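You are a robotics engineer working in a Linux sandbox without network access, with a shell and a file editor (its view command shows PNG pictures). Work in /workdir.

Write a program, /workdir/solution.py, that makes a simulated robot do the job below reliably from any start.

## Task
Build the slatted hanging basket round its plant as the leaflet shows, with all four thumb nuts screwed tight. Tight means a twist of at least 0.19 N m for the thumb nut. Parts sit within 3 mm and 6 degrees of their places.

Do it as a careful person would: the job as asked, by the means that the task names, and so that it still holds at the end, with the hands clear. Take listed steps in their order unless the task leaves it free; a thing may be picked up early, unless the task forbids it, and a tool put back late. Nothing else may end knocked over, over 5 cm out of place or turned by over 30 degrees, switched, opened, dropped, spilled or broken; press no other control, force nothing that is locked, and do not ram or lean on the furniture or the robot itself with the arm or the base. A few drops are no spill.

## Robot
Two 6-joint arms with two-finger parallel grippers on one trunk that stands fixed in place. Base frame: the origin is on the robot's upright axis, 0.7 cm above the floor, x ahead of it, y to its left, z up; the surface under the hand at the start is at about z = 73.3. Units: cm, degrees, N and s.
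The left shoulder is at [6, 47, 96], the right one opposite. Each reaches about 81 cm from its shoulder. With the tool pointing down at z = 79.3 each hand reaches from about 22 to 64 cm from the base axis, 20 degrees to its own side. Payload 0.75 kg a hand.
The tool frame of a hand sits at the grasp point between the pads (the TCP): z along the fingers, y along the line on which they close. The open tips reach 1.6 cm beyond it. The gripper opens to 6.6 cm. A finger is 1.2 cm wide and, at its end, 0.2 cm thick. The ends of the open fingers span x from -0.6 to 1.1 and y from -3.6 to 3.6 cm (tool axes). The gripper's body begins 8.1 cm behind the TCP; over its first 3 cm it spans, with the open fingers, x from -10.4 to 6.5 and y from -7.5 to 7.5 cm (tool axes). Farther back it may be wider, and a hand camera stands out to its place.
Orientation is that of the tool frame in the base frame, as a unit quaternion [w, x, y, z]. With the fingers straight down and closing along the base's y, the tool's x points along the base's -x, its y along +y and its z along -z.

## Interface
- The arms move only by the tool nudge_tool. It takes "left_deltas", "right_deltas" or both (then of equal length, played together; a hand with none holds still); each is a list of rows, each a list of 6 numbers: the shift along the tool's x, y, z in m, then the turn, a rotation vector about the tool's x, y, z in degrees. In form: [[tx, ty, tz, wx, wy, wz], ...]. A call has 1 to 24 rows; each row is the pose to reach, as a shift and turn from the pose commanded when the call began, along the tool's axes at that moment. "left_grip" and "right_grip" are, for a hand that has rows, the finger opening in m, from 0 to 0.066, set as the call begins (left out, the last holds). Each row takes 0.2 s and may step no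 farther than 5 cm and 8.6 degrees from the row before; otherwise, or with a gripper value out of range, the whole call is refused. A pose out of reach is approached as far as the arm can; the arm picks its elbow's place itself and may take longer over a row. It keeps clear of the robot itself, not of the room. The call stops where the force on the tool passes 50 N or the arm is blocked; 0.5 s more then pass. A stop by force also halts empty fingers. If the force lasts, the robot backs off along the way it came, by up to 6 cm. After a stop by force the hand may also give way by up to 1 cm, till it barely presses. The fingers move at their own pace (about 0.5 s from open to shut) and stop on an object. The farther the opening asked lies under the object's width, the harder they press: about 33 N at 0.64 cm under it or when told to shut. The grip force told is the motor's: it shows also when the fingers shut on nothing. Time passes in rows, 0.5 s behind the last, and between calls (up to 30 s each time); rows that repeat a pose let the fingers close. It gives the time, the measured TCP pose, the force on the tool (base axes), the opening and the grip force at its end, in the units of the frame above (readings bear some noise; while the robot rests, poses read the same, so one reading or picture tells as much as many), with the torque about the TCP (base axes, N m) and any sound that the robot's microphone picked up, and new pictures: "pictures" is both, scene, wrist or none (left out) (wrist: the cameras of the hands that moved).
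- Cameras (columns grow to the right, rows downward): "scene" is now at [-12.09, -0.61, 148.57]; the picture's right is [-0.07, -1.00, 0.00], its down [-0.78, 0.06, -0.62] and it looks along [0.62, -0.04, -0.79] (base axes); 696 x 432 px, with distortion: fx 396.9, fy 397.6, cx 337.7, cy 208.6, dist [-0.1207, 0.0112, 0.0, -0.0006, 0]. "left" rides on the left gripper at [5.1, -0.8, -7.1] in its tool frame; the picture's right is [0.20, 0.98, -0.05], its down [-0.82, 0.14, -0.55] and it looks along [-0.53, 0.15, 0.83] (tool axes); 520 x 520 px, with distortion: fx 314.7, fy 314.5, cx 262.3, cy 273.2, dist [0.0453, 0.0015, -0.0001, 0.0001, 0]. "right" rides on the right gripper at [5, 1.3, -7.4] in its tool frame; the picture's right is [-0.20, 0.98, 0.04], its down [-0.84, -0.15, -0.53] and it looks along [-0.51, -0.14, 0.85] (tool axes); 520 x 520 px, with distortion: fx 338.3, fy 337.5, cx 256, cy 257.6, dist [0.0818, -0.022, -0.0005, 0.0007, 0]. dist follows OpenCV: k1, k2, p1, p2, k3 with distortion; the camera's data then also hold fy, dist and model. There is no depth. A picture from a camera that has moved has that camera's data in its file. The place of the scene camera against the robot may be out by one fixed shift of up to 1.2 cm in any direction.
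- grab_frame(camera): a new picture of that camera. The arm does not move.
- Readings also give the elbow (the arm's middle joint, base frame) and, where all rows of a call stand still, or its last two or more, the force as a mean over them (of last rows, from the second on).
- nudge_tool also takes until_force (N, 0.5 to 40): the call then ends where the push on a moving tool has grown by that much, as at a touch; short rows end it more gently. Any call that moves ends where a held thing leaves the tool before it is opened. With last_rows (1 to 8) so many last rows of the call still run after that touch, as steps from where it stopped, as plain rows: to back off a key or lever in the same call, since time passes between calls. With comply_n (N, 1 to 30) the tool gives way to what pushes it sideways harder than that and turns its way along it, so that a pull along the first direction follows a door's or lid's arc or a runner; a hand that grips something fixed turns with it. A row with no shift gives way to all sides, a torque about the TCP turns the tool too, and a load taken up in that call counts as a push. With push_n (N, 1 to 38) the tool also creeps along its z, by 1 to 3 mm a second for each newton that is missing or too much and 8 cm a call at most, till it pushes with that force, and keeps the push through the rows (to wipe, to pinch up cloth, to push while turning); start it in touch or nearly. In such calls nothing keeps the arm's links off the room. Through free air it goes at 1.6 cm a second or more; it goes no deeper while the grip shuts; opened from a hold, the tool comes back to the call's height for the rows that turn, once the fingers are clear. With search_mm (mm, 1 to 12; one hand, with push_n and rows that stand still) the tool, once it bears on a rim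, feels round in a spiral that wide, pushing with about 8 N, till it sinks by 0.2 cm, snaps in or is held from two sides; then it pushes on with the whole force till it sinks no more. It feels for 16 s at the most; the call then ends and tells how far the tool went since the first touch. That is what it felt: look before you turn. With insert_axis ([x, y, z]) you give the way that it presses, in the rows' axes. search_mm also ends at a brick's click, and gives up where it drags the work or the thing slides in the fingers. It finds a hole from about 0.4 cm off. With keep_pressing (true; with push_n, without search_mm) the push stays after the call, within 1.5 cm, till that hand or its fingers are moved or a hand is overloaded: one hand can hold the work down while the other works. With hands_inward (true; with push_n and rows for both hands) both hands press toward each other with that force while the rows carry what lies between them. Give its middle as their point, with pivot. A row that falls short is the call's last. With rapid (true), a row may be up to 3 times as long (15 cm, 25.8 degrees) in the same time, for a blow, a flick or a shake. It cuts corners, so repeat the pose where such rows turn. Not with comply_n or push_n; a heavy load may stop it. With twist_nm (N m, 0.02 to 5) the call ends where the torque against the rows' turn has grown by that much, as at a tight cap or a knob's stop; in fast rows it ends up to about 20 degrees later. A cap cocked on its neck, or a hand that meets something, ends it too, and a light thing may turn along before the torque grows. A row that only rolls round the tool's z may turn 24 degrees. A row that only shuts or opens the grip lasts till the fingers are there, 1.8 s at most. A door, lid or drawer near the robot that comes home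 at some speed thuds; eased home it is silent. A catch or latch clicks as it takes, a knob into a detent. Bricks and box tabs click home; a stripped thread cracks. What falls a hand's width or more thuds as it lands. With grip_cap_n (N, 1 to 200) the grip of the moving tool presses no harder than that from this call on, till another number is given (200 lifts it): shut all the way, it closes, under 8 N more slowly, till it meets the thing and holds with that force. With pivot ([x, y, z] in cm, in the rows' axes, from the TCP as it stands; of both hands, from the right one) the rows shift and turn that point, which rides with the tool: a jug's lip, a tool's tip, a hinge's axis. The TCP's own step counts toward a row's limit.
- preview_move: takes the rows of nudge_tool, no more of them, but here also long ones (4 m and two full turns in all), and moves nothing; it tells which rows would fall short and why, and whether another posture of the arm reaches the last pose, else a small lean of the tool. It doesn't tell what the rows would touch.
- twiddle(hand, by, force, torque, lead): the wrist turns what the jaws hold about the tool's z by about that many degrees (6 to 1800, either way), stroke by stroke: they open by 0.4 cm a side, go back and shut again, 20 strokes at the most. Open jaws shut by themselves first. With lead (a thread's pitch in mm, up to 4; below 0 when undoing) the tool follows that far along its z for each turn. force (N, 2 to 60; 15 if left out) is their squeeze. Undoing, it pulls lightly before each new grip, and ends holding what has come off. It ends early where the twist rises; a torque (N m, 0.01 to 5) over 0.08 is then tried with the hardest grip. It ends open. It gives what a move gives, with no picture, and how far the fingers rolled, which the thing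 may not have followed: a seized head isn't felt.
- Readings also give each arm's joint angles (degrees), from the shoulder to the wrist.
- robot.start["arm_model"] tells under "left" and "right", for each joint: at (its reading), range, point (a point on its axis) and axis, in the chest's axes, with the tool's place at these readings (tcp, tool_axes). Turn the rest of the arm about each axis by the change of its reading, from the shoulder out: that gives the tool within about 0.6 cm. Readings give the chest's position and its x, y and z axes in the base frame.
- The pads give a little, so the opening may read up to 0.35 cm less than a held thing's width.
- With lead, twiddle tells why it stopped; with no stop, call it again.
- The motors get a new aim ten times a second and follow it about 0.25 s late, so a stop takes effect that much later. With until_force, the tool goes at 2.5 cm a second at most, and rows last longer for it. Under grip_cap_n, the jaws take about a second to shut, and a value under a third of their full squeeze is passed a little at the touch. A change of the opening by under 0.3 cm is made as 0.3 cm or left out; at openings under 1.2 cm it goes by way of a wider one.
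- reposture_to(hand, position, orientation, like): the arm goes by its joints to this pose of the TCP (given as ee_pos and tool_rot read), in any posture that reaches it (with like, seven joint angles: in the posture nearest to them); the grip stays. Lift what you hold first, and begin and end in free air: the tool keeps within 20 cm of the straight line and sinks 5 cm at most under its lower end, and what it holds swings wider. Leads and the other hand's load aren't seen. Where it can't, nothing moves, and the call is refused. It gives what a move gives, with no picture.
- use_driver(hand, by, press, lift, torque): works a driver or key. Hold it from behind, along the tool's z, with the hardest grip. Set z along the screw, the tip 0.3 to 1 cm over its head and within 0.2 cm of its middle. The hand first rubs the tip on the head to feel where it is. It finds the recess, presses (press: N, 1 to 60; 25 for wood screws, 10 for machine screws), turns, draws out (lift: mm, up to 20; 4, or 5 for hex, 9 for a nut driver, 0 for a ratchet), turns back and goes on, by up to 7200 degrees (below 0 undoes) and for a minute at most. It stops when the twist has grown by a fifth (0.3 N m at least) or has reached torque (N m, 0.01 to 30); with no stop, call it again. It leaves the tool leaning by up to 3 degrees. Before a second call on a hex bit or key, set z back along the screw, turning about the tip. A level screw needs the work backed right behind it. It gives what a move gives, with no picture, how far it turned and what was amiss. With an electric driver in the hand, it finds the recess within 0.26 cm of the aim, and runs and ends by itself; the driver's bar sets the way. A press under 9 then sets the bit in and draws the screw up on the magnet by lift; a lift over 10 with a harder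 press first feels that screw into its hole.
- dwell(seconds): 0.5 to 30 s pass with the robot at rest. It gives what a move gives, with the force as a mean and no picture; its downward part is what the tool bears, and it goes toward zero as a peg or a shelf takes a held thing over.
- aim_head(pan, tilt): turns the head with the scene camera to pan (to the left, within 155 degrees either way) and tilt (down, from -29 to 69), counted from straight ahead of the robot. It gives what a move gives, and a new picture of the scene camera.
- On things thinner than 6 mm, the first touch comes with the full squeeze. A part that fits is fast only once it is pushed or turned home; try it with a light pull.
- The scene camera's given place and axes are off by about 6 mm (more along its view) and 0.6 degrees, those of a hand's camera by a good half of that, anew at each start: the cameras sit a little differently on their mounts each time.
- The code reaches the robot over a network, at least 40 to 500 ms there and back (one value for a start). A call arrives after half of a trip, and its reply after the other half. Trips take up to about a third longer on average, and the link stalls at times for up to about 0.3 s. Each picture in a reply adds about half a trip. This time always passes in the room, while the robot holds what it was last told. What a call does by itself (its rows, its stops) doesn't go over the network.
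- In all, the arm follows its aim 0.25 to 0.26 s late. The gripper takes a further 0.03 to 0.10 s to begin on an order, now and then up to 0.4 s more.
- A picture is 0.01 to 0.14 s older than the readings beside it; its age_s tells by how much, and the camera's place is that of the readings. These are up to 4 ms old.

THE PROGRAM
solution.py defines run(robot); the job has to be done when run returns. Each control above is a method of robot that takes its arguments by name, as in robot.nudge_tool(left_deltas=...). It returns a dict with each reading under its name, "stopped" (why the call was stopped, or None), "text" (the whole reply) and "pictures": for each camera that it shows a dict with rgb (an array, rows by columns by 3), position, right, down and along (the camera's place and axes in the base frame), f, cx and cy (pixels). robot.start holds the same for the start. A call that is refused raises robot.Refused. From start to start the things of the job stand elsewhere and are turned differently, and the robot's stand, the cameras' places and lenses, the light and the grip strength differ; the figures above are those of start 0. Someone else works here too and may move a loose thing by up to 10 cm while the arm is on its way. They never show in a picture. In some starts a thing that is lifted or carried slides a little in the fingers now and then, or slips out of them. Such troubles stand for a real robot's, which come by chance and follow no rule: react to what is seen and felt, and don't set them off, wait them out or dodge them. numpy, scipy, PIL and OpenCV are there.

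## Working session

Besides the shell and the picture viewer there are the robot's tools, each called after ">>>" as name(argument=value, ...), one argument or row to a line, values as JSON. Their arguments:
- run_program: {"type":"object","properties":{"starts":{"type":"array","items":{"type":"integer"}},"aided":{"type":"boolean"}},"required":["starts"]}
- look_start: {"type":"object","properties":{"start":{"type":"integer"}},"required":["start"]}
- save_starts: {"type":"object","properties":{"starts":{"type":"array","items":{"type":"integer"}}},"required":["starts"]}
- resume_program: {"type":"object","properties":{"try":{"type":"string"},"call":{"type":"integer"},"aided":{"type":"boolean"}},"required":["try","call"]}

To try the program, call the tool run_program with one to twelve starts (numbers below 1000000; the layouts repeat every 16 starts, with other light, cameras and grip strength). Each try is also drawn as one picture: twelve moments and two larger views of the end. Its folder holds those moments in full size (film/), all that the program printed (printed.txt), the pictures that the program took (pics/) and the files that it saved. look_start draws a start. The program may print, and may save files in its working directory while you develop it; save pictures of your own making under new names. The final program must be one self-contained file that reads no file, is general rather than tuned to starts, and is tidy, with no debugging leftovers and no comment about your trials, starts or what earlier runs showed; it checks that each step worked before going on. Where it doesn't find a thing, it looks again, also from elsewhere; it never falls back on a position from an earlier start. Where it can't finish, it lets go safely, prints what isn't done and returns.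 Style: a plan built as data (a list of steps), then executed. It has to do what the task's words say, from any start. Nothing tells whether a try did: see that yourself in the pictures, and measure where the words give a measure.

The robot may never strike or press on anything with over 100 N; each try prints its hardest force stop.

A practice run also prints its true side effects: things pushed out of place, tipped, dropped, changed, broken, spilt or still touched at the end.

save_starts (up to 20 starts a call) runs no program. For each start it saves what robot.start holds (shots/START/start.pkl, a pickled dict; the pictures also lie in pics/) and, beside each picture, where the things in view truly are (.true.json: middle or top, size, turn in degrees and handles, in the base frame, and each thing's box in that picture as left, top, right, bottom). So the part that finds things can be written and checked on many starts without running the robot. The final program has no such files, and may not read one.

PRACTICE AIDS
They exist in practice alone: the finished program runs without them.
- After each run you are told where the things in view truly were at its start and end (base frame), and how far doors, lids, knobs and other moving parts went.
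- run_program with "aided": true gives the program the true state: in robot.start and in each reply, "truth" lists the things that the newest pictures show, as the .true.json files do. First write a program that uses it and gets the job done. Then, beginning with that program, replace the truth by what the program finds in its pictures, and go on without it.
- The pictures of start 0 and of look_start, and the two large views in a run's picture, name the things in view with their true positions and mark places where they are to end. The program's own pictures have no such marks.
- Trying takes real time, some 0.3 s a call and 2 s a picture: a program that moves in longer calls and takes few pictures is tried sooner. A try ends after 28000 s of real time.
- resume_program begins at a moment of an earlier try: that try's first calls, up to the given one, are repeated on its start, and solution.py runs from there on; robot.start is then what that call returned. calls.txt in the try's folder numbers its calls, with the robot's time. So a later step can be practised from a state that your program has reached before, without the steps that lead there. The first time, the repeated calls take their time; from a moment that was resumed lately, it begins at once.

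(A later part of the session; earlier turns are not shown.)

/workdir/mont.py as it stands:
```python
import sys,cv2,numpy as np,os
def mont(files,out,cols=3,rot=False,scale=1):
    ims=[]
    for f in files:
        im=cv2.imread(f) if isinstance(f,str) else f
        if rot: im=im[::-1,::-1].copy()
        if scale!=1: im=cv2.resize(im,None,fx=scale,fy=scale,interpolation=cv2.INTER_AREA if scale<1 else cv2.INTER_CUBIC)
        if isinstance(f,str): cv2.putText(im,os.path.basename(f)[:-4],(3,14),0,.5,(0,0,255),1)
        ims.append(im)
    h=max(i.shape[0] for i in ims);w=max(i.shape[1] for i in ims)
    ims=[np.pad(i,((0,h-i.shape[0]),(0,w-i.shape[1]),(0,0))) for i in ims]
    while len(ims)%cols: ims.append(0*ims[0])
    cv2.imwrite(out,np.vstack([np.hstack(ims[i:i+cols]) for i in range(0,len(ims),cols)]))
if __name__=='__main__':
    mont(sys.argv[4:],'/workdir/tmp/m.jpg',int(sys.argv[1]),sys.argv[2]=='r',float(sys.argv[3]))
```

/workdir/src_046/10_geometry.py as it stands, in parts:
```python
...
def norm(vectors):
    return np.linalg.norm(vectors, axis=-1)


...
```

View /workdir/tmp/m.jpg

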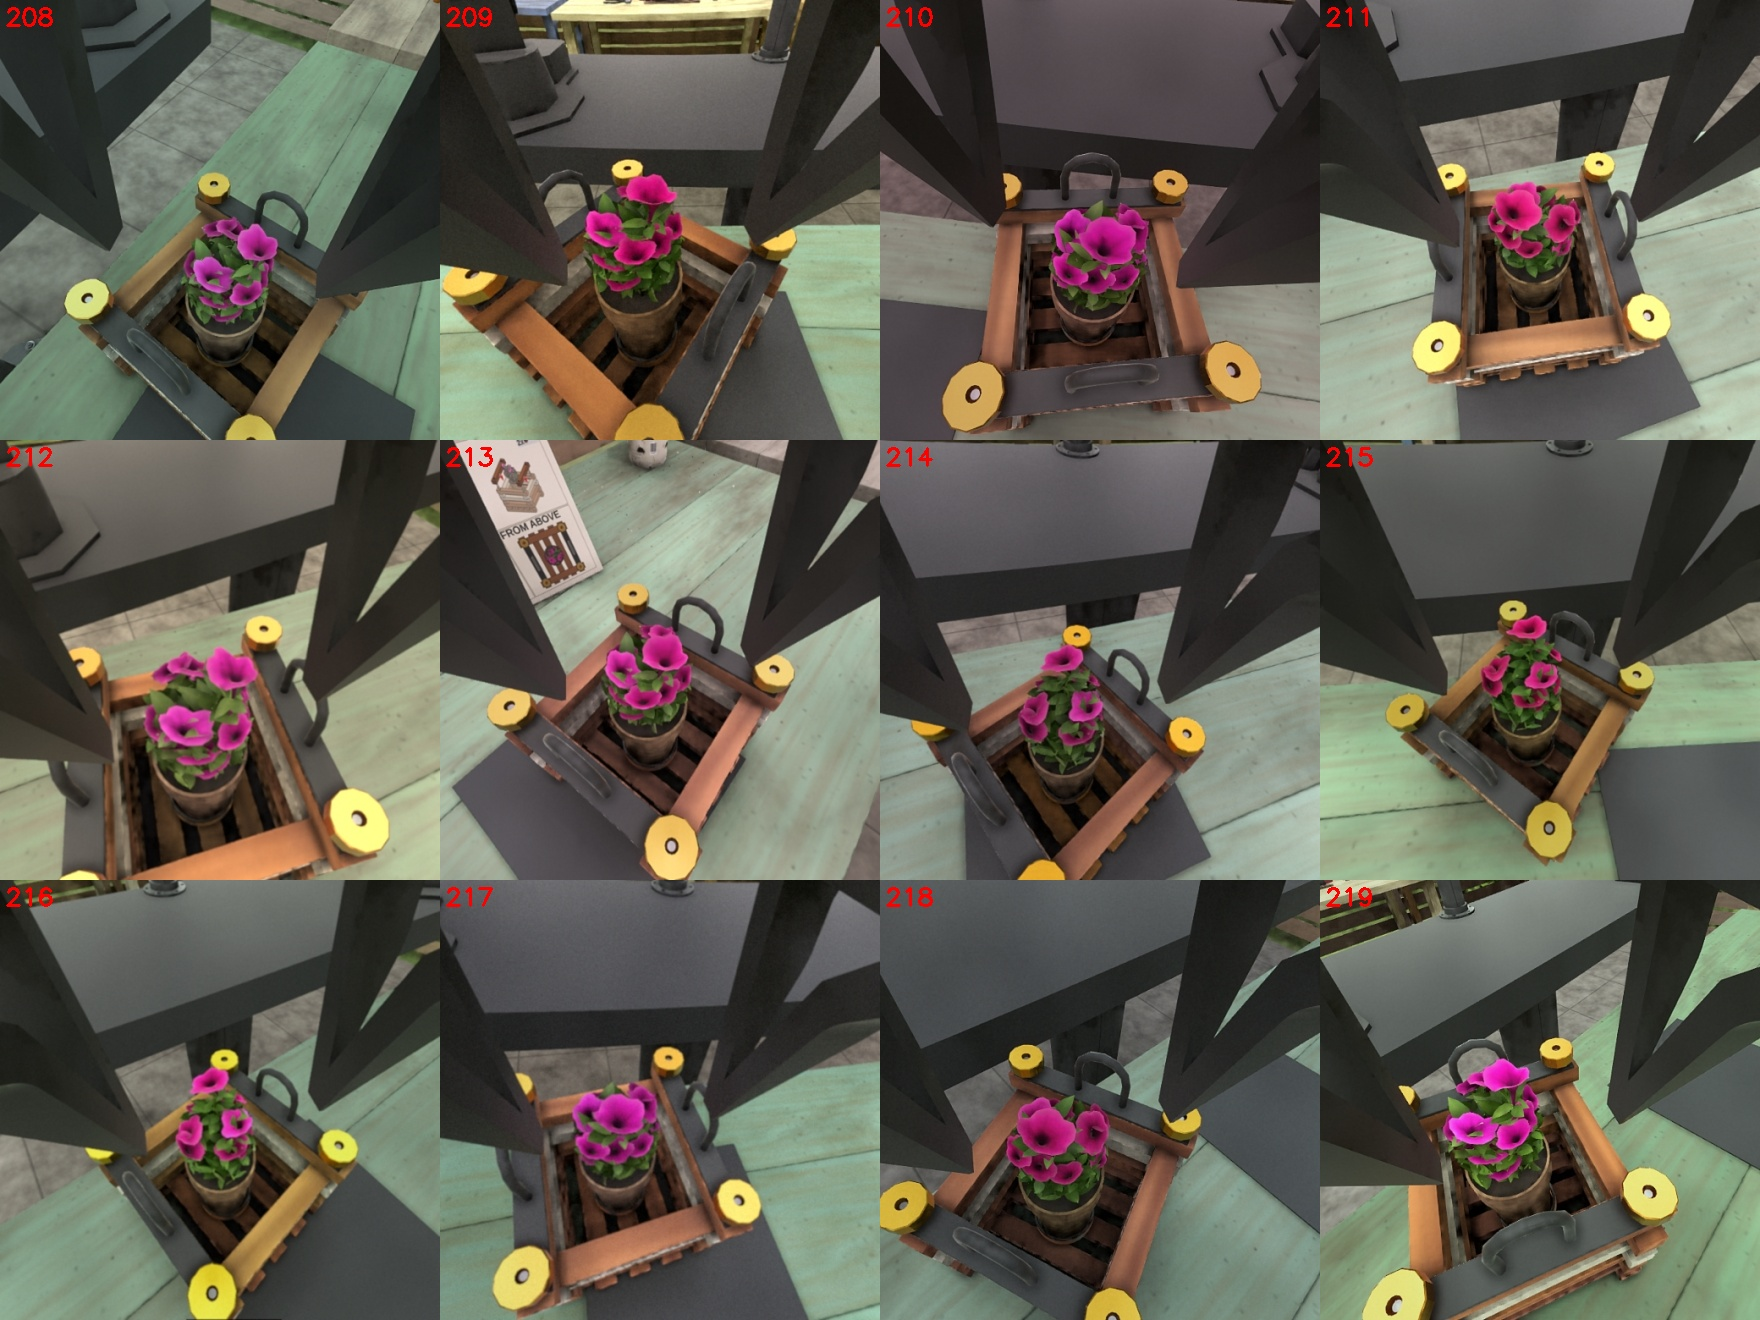

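```bash
cd /workdir && cat > tmp/end046.txt <<'E'
208 39.1 18.2 79.8 -104 38.9 18.3 83.7 145 33.8 19.5 76.4 -104 33.7 19.6 82.4 -104 44.4 17.0 82.6 76 40.4 23.6 78.0 166 37.8 12.8 81.0 166 40.3 23.6 81.0 166 33.7 19.6 79.4 -103 44.5 16.9 79.6 -104 44.5 16.9 76.6 -103 37.8 12.8 78.0 -14 40.3 23.7 83.9 166 37.7 12.9 83.9 166 37.6 12.8 86.9 166 40.3 23.7 86.9 -14
209 39.3 -22.4 81.4 -123 39.2 -22.3 86.0 -159 44.6 -25.9 84.6 -123 44.7 -26.0 77.7 57 33.8 -18.8 84.6 57 42.9 -16.9 79.4 147 44.6 -25.9 81.2 -123 42.8 -16.9 82.9 -33 35.7 -27.8 82.9 147 33.8 -18.8 81.2 57 35.7 -27.7 86.3 147 35.7 -27.8 79.4 147 42.7 -17.0 86.3 -33 33.9 -18.8 77.7 -123 35.6 -27.8 89.8 147 42.8 -16.9 89.8 -34
210 35.3 16.6 80.6 10 35.4 16.5 85.1 152 34.2 22.7 77.0 -170 29.1 15.5 78.7 100 41.5 17.7 85.3 100 36.5 10.4 77.0 -170 29.2 15.5 82.0 100 36.4 10.4 80.3 10 41.5 17.6 82.0 -80 34.2 22.7 80.3 -170 41.5 17.6 78.7 100 36.4 10.4 83.7 10 34.3 22.8 83.7 10 29.1 15.5 85.3 100 41.5 17.7 88.7 -79 29.2 15.6 88.7 100
211 43.3 -29.8 80.4 -102 43.3 -29.8 84.5 89 44.5 -24.2 78.7 168 37.7 -28.7 77.1 78 48.9 -31.0 77.1 -102 42.2 -35.4 78.7 169 48.9 -31.0 80.2 79 37.7 -28.7 80.2 -102 44.5 -24.2 81.7 -12 42.1 -35.4 81.7 168 42.2 -35.4 84.8 168 49.0 -31.0 83.2 -102 44.5 -24.2 84.8 -12 37.7 -28.6 83.2 78 42.1 -35.4 87.8 168 44.5 -24.2 87.8 -12
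212 42.4 -39.6 81.6 -105 42.5 -39.5 86.1 -157 48.5 -41.2 84.7 75 36.3 -37.9 84.7 -105 44.0 -33.5 86.4 -15 40.7 -45.7 86.4 165 36.3 -37.9 81.3 75 40.8 -45.6 83.0 -15 48.4 -41.1 81.3 75 44.0 -33.5 83.0 165 44.0 -33.5 79.7 -15 36.3 -38.0 78.0 -105 48.4 -41.2 78.0 -105 40.7 -45.6 79.7 165 40.7 -45.7 89.7 -15 44.0 -33.4 89.7 165
213 40.0 -23.5 80.3 -88 40.0 -23.5 84.4 -48 39.8 -17.6 78.4 2 34.1 -23.7 83.1 -88 45.9 -23.3 83.1 -88 34.1 -23.7 76.9 -88 40.2 -29.3 81.6 -178 45.9 -23.3 80.0 -88 39.8 -17.6 81.6 -178 34.1 -23.7 80.0 92 40.2 -29.4 84.7 2 40.2 -29.4 78.4 -178 39.8 -17.6 84.7 2 45.8 -23.3 76.9 -88 39.8 -17.5 87.8 -178 40.2 -29.4 87.8 2
214 39.9 -18.2 79.8 -66 39.9 -18.1 83.8 -48 34.7 -20.5 76.5 114 45.1 -15.8 82.5 113 45.0 -15.8 76.5 -66 42.2 -23.3 84.1 -156 42.2 -23.3 81.0 -156 45.1 -15.9 79.5 -66 34.8 -20.5 79.5 -66 37.6 -13.0 81.0 -156 37.7 -13.0 78.0 24 42.2 -23.3 78.0 -156 34.8 -20.4 82.5 114 37.7 -12.9 84.1 -156 37.7 -12.9 87.1 24 42.2 -23.3 87.1 24
215 32.9 -14.8 81.0 136 32.7 -14.9 85.0 -56 28.7 -10.9 85.3 46 36.7 -10.7 83.8 -44 36.8 -10.6 77.8 136 28.9 -18.8 77.6 136 28.9 -18.9 80.6 136 36.8 -10.7 80.8 136 28.7 -10.9 82.2 -134 36.9 -18.7 82.2 -134 28.9 -18.9 83.7 136 28.7 -10.9 79.2 47 36.9 -18.8 85.3 47 37.0 -18.7 79.2 46 28.7 -10.8 88.3 -134 36.8 -18.8 88.3 46
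216 39.2 -20.4 81.0 -77 39.1 -20.5 85.0 -55 40.5 -25.9 79.3 12 44.7 -19.2 83.9 -77 33.7 -21.6 83.7 -77 33.8 -21.6 77.7 102 40.5 -25.9 82.3 13 38.0 -15.0 82.3 -167 33.8 -21.6 80.7 -77 44.7 -19.2 80.9 -77 40.4 -25.9 85.3 -167 44.8 -19.3 77.9 -77 38.0 -15.0 79.3 -167 38.0 -14.9 85.3 13 37.9 -14.9 88.3 -167 40.3 -26.0 88.3 13
217 39.2 -17.0 81.9 -81 39.2 -16.9 86.3 150 38.2 -10.8 80.0 9 33.1 -18.0 84.9 -81 45.2 -16.1 85.1 99 33.1 -17.9 78.3 99 40.2 -23.1 83.3 9 45.3 -16.0 81.8 -81 33.1 -17.9 81.6 99 38.2 -10.9 83.3 -171 38.2 -10.9 86.6 -171 45.4 -16.1 78.5 99 40.1 -23.1 86.6 9 40.1 -23.1 80.0 9 38.1 -10.9 89.9 -171 40.0 -23.1 89.9 -171
218 37.0 -32.0 81.5 -64 37.1 -31.9 85.7 91 31.7 -34.5 84.4 116 34.4 -26.5 79.6 26 39.7 -37.3 79.6 -154 31.6 -34.6 78.0 -63 34.4 -26.6 82.8 -154 31.7 -34.6 81.2 -64 39.6 -37.3 82.8 26 42.4 -29.4 81.2 -64 39.6 -37.4 86.0 26 42.4 -29.3 78.0 116 34.4 -26.6 86.0 26 42.4 -29.3 84.4 -64 34.4 -26.5 89.1 -154 39.6 -37.4 89.1 26
219 42.5 -38.9 82.2 -27 42.5 -38.9 86.8 -180 39.5 -44.6 78.5 -27 36.8 -36.0 80.2 64 36.7 -36.0 87.1 63 48.3 -41.7 80.2 63 39.6 -44.6 81.9 -26 45.5 -33.1 81.9 -27 36.8 -35.9 83.6 -117 48.3 -41.7 83.6 63 39.7 -44.6 85.4 153 45.4 -33.0 78.5 -27 48.3 -41.8 87.1 63 45.5 -33.1 85.4 153 36.8 -35.9 90.5 -117 48.4 -41.9 90.5 -117
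E
cat > endcheck.py <<'E'
import sys,numpy as np
from scipy.optimize import least_squares
from scipy.spatial.transform import Rotation as R
kinds='bbbbwwwwbbbbss'
for l in open(sys.argv[1]):
    w=l.split();a=np.array(w[1:],float).reshape(16,4);f,p,q=a[0],a[1],a[2:]
    o=np.argsort(q[:,2],kind='stable');q=q[o];order=''.join(kinds[i] for i in o);lay=np.arange(14)//2
    def res(x):
        M=R.from_euler('zxy',[0,x[0],x[1]],degrees=True).as_matrix()@R.from_euler('z',f[3],degrees=True).as_matrix()
        loc=(q[:,:3]-f[:3])@M;along=(lay%2==0)&(lay<6)
        seat=np.c_[np.where(along,0,6*np.sign(loc[:,0])),np.where(along,6*np.sign(loc[:,1]),0),np.where(lay<6,3.4+1.6*lay,14.6)-6.85]*x[2]
        return np.vstack([loc-seat,((p[:3]-f[:3])@M)*[1,1,0]])
    x=least_squares(lambda x:res(x)[:14].ravel(),[0,0,1]).x;r=np.linalg.norm(res(x),axis=1)
    yaw=(q[:,3]-f[3]-90*((lay%2==1)|(lay==6))+90)%180-90
    print(w[0],order,'worst slat/strap %.1f mm, %.0f deg; plant %.1f mm, height %.2f; scale %.3f'%(r[:14].max()*10,abs(yaw).max(),r[14]*10,(p[2]-f[2])/x[2],x[2]))
E
python endcheck.py tmp/end046.txt
python - <<'E'
import glob,cv2,numpy as np,sys
sys.path.insert(0,'/workdir')
from mont import mont
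ims=[]
for d in sorted(glob.glob('/workdir/runs/046_start*')):
    im=cv2.imread(sorted(glob.glob(d+'/film/*'))[-1]).astype(int);b,g,r=np.moveaxis(im,-1,0)
    m=((r>1.6*g)&(b>1.3*g)&(r>90)).astype(np.float32);m[:150]=0;m[:,:130]=0;m[:,560:]=0
    y,x=np.unravel_index(cv2.GaussianBlur(m,(0,0),6).argmax(),m.shape)
    c=cv2.resize(im[y-50:y+90,x-75:x+65].astype(np.uint8),None,fx=2.4,fy=2.4,interpolation=cv2.INTER_CUBIC);cv2.putText(c,d[-3:],(5,22),0,.7,(0,0,255),2);ims.append(c)
mont(ims,'/workdir/tmp/m.jpg',4)
E
```

```text
208 bbbbwwwwbbbbss worst slat/strap 1.5 mm, 1 deg; plant 1.4 mm, height 4.22; scale 0.923
209 bbbbwwwwbbbbss worst slat/strap 1.5 mm, 1 deg; plant 1.1 mm, height 4.26; scale 1.081
210 bbbbwwwwbbbbss worst slat/strap 1.2 mm, 1 deg; plant 1.5 mm, height 4.31; scale 1.044
211 bbbbwwwwbbbbss worst slat/strap 1.1 mm, 1 deg; plant 0.1 mm, height 4.29; scale 0.955
212 bbbbwwwwbbbbss worst slat/strap 1.6 mm, 0 deg; plant 1.4 mm, height 4.29; scale 1.048
213 bbbbwwwwbbbbss worst slat/strap 1.4 mm, 0 deg; plant 0.1 mm, height 4.19; scale 0.979
214 bbbbwwwwbbbbss worst slat/strap 1.5 mm, 1 deg; plant 0.8 mm, height 4.25; scale 0.942
215 bbbbwwwwbbbbss worst slat/strap 1.5 mm, 1 deg; plant 1.6 mm, height 4.23; scale 0.946
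216 bbbbwwwwbbbbss worst slat/strap 2.0 mm, 1 deg; plant 1.0 mm, height 4.27; scale 0.938
217 bbbbwwwwbbbbss worst slat/strap 1.1 mm, 0 deg; plant 1.3 mm, height 4.27; scale 1.031
218 bbbbwwwwbbbbss worst slat/strap 1.6 mm, 1 deg; plant 1.4 mm, height 4.22; scale 0.995
219 bbbbwwwwbbbbss worst slat/strap 1.5 mm, 1 deg; plant 0.2 mm, height 4.27; scale 1.077Traceback (most recent call last):
  File "<stdin>", line 9, in <module>
cv2.error: OpenCV(4.12.0) /io/opencv/modules/imgproc/src/resize.cpp:4208: error: (-215:Assertion failed) !ssize.empty() in function 'resize'
```

View /workdir/tmp/m.jpg

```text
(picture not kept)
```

```bash
cd /workdir && cat > endscene.py <<'E'
import glob,cv2,numpy as np,sys
from mont import mont
ims=[]
for d in sorted(glob.glob(f'/workdir/runs/{sys.argv[1]}_start*')):
    im=cv2.imread(sorted(glob.glob(d+'/film/*'))[-1]);b,g,r=np.moveaxis(im.astype(int),-1,0)
    m=((r>1.35*g)&(r>70)).astype(np.float32);m[:150]=0;m[:,:130]=0;m[:,560:]=0
    y,x=np.unravel_index(cv2.GaussianBlur(m,(0,0),25).argmax(),m.shape)
    c=cv2.resize(cv2.getRectSubPix(im,(150,150),(float(x),float(y))),None,fx=2.2,fy=2.2,interpolation=cv2.INTER_CUBIC);cv2.putText(c,d.split('start')[1],(5,22),0,.7,(0,0,255),2);ims.append(c)
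mont(ims,'/workdir/tmp/m2.jpg',4)
E
python endscene.py 046
```

```text
(no output)
```

View /workdir/tmp/m2.jpg

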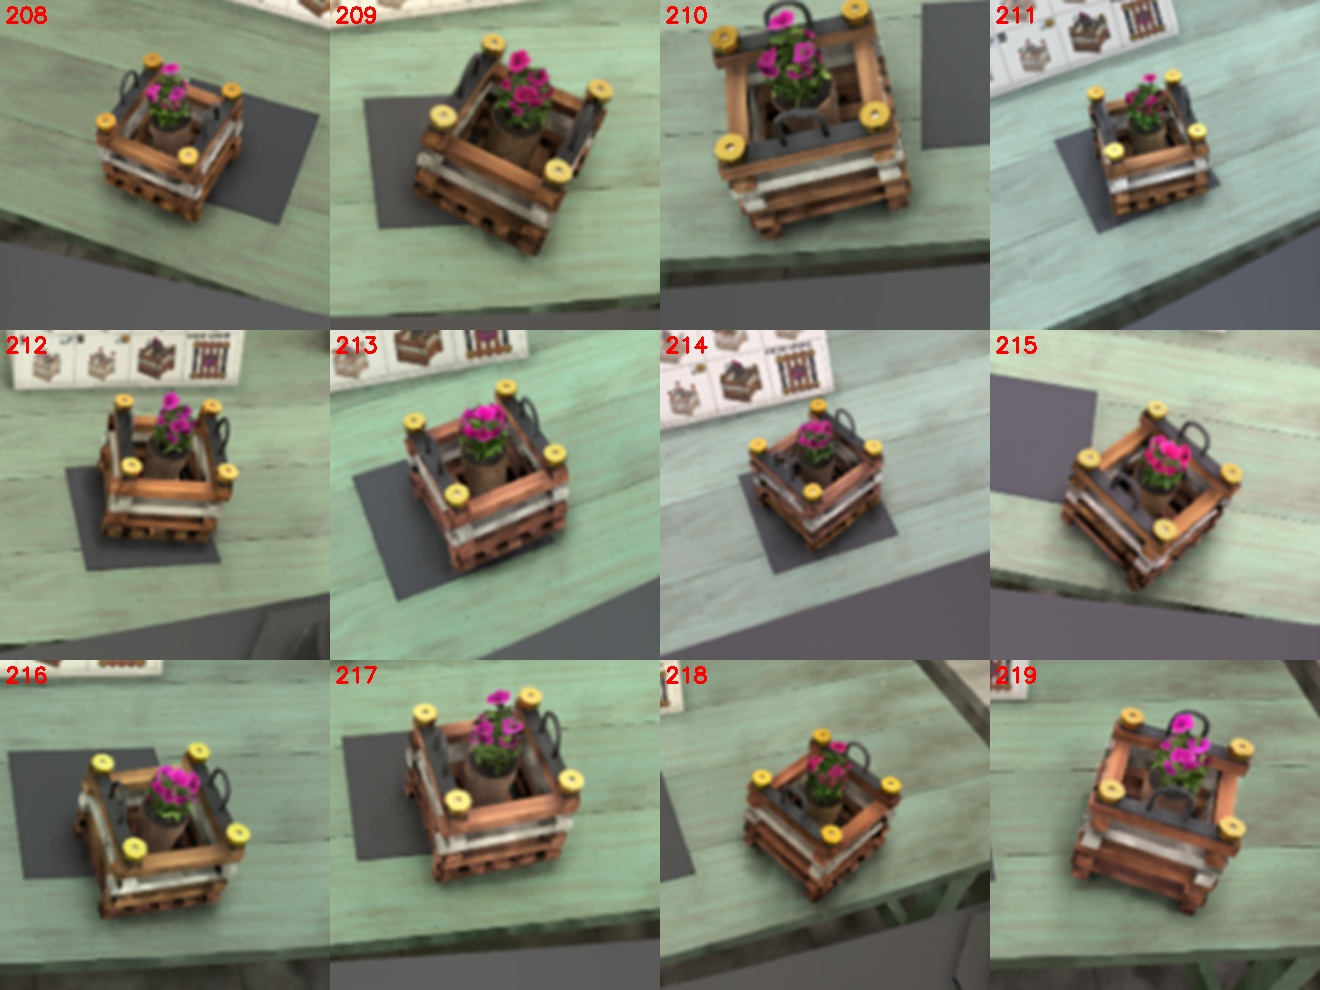

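```bash
cd /workdir && python - <<'E'
import glob,cv2,numpy as np
best=[]
for f in glob.glob('runs/046_start21[0-9]/pics/*.png')[::2]:
    im=cv2.imread(f);s=im[::4,::4].astype(int)
    w=(s.min(-1)>170)&(s.max(-1)-s.min(-1)<22)
    e=cv2.Canny(im[::2,::2],80,160)[::2,::2]>0
    best.append(((cv2.dilate(w.astype(np.uint8),np.ones((3,3),np.uint8))*e).mean()*w.mean(),f))
best.sort(reverse=True)
from mont import mont
mont([f for _,f in best[:4]],'tmp/m.jpg',2,True,1.2);print(best[:4])
E
```

```text
[(np.float64(0.014981324183326912), 'runs/046_start214/pics/630_right.png'), (np.float64(0.01356485067049473), 'runs/046_start218/pics/171_right.png'), (np.float64(0.01229765764504044), 'runs/046_start214/pics/359_right.png'), (np.float64(0.009839277336227723), 'runs/046_start211/pics/514_left.png')]
```

View /workdir/tmp/m.jpg

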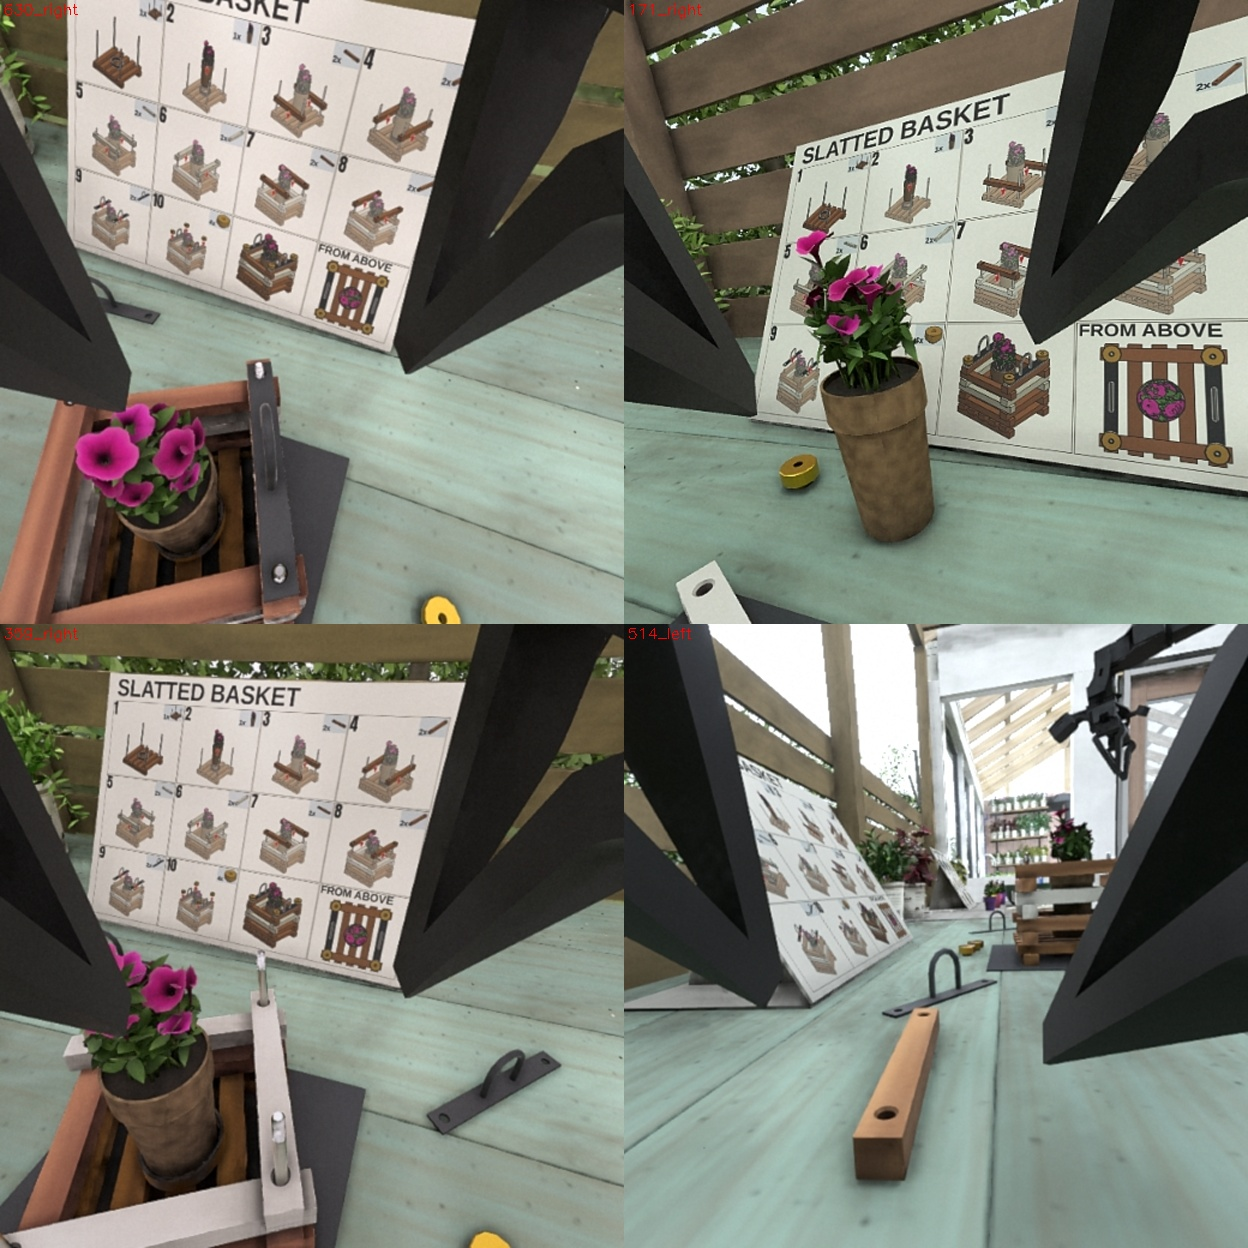

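>>> look_start(
  start=210,
)

```text
clock: 0.0
left_ee_pos: [26.84, 11.07, 106.71]
left_tool_rot: [-0.004, 0.001, 1.0, 0.005]
left_force: [-1.0, -0.1, 1.1]
left_ft_torque: [0.0, -0.02, 0.01]
left_finger_gap: 6.6
left_gripper_force: 0.0
left_joint angles: [59.9, 11.7, 0.0, 73.5, 0.1, 95.5, 59.8]
left_elbow: [12.01, 36.7, 124.2]
right_ee_pos: [32.61, -13.78, 104.71]
right_tool_rot: [-0.004, -0.001, 1.0, -0.004]
right_force: [0.2, -0.9, 0.4]
right_ft_torque: [-0.01, 0.02, -0.01]
right_finger_gap: 6.6
right_gripper_force: 0.0
right_joint angles: [51.2, 13.5, 0.0, 74.8, 0.2, 92.4, 51.1]
right_elbow: [14.0, -37.0, 123.8]
chest position: [0.01, -0.01, 95.97]
chest axes: [[1.0, 0.0003, 0.0], [-0.0003, 1.0, 0.0], [0.0, 0.0, 1.0]]
head pan, tilt: [-6.1, 49.8]
pictures: runs/047_start210/pics/000_scene.png, runs/047_start210/pics/000_right.png, runs/047_start210/pics/000_left.png
```

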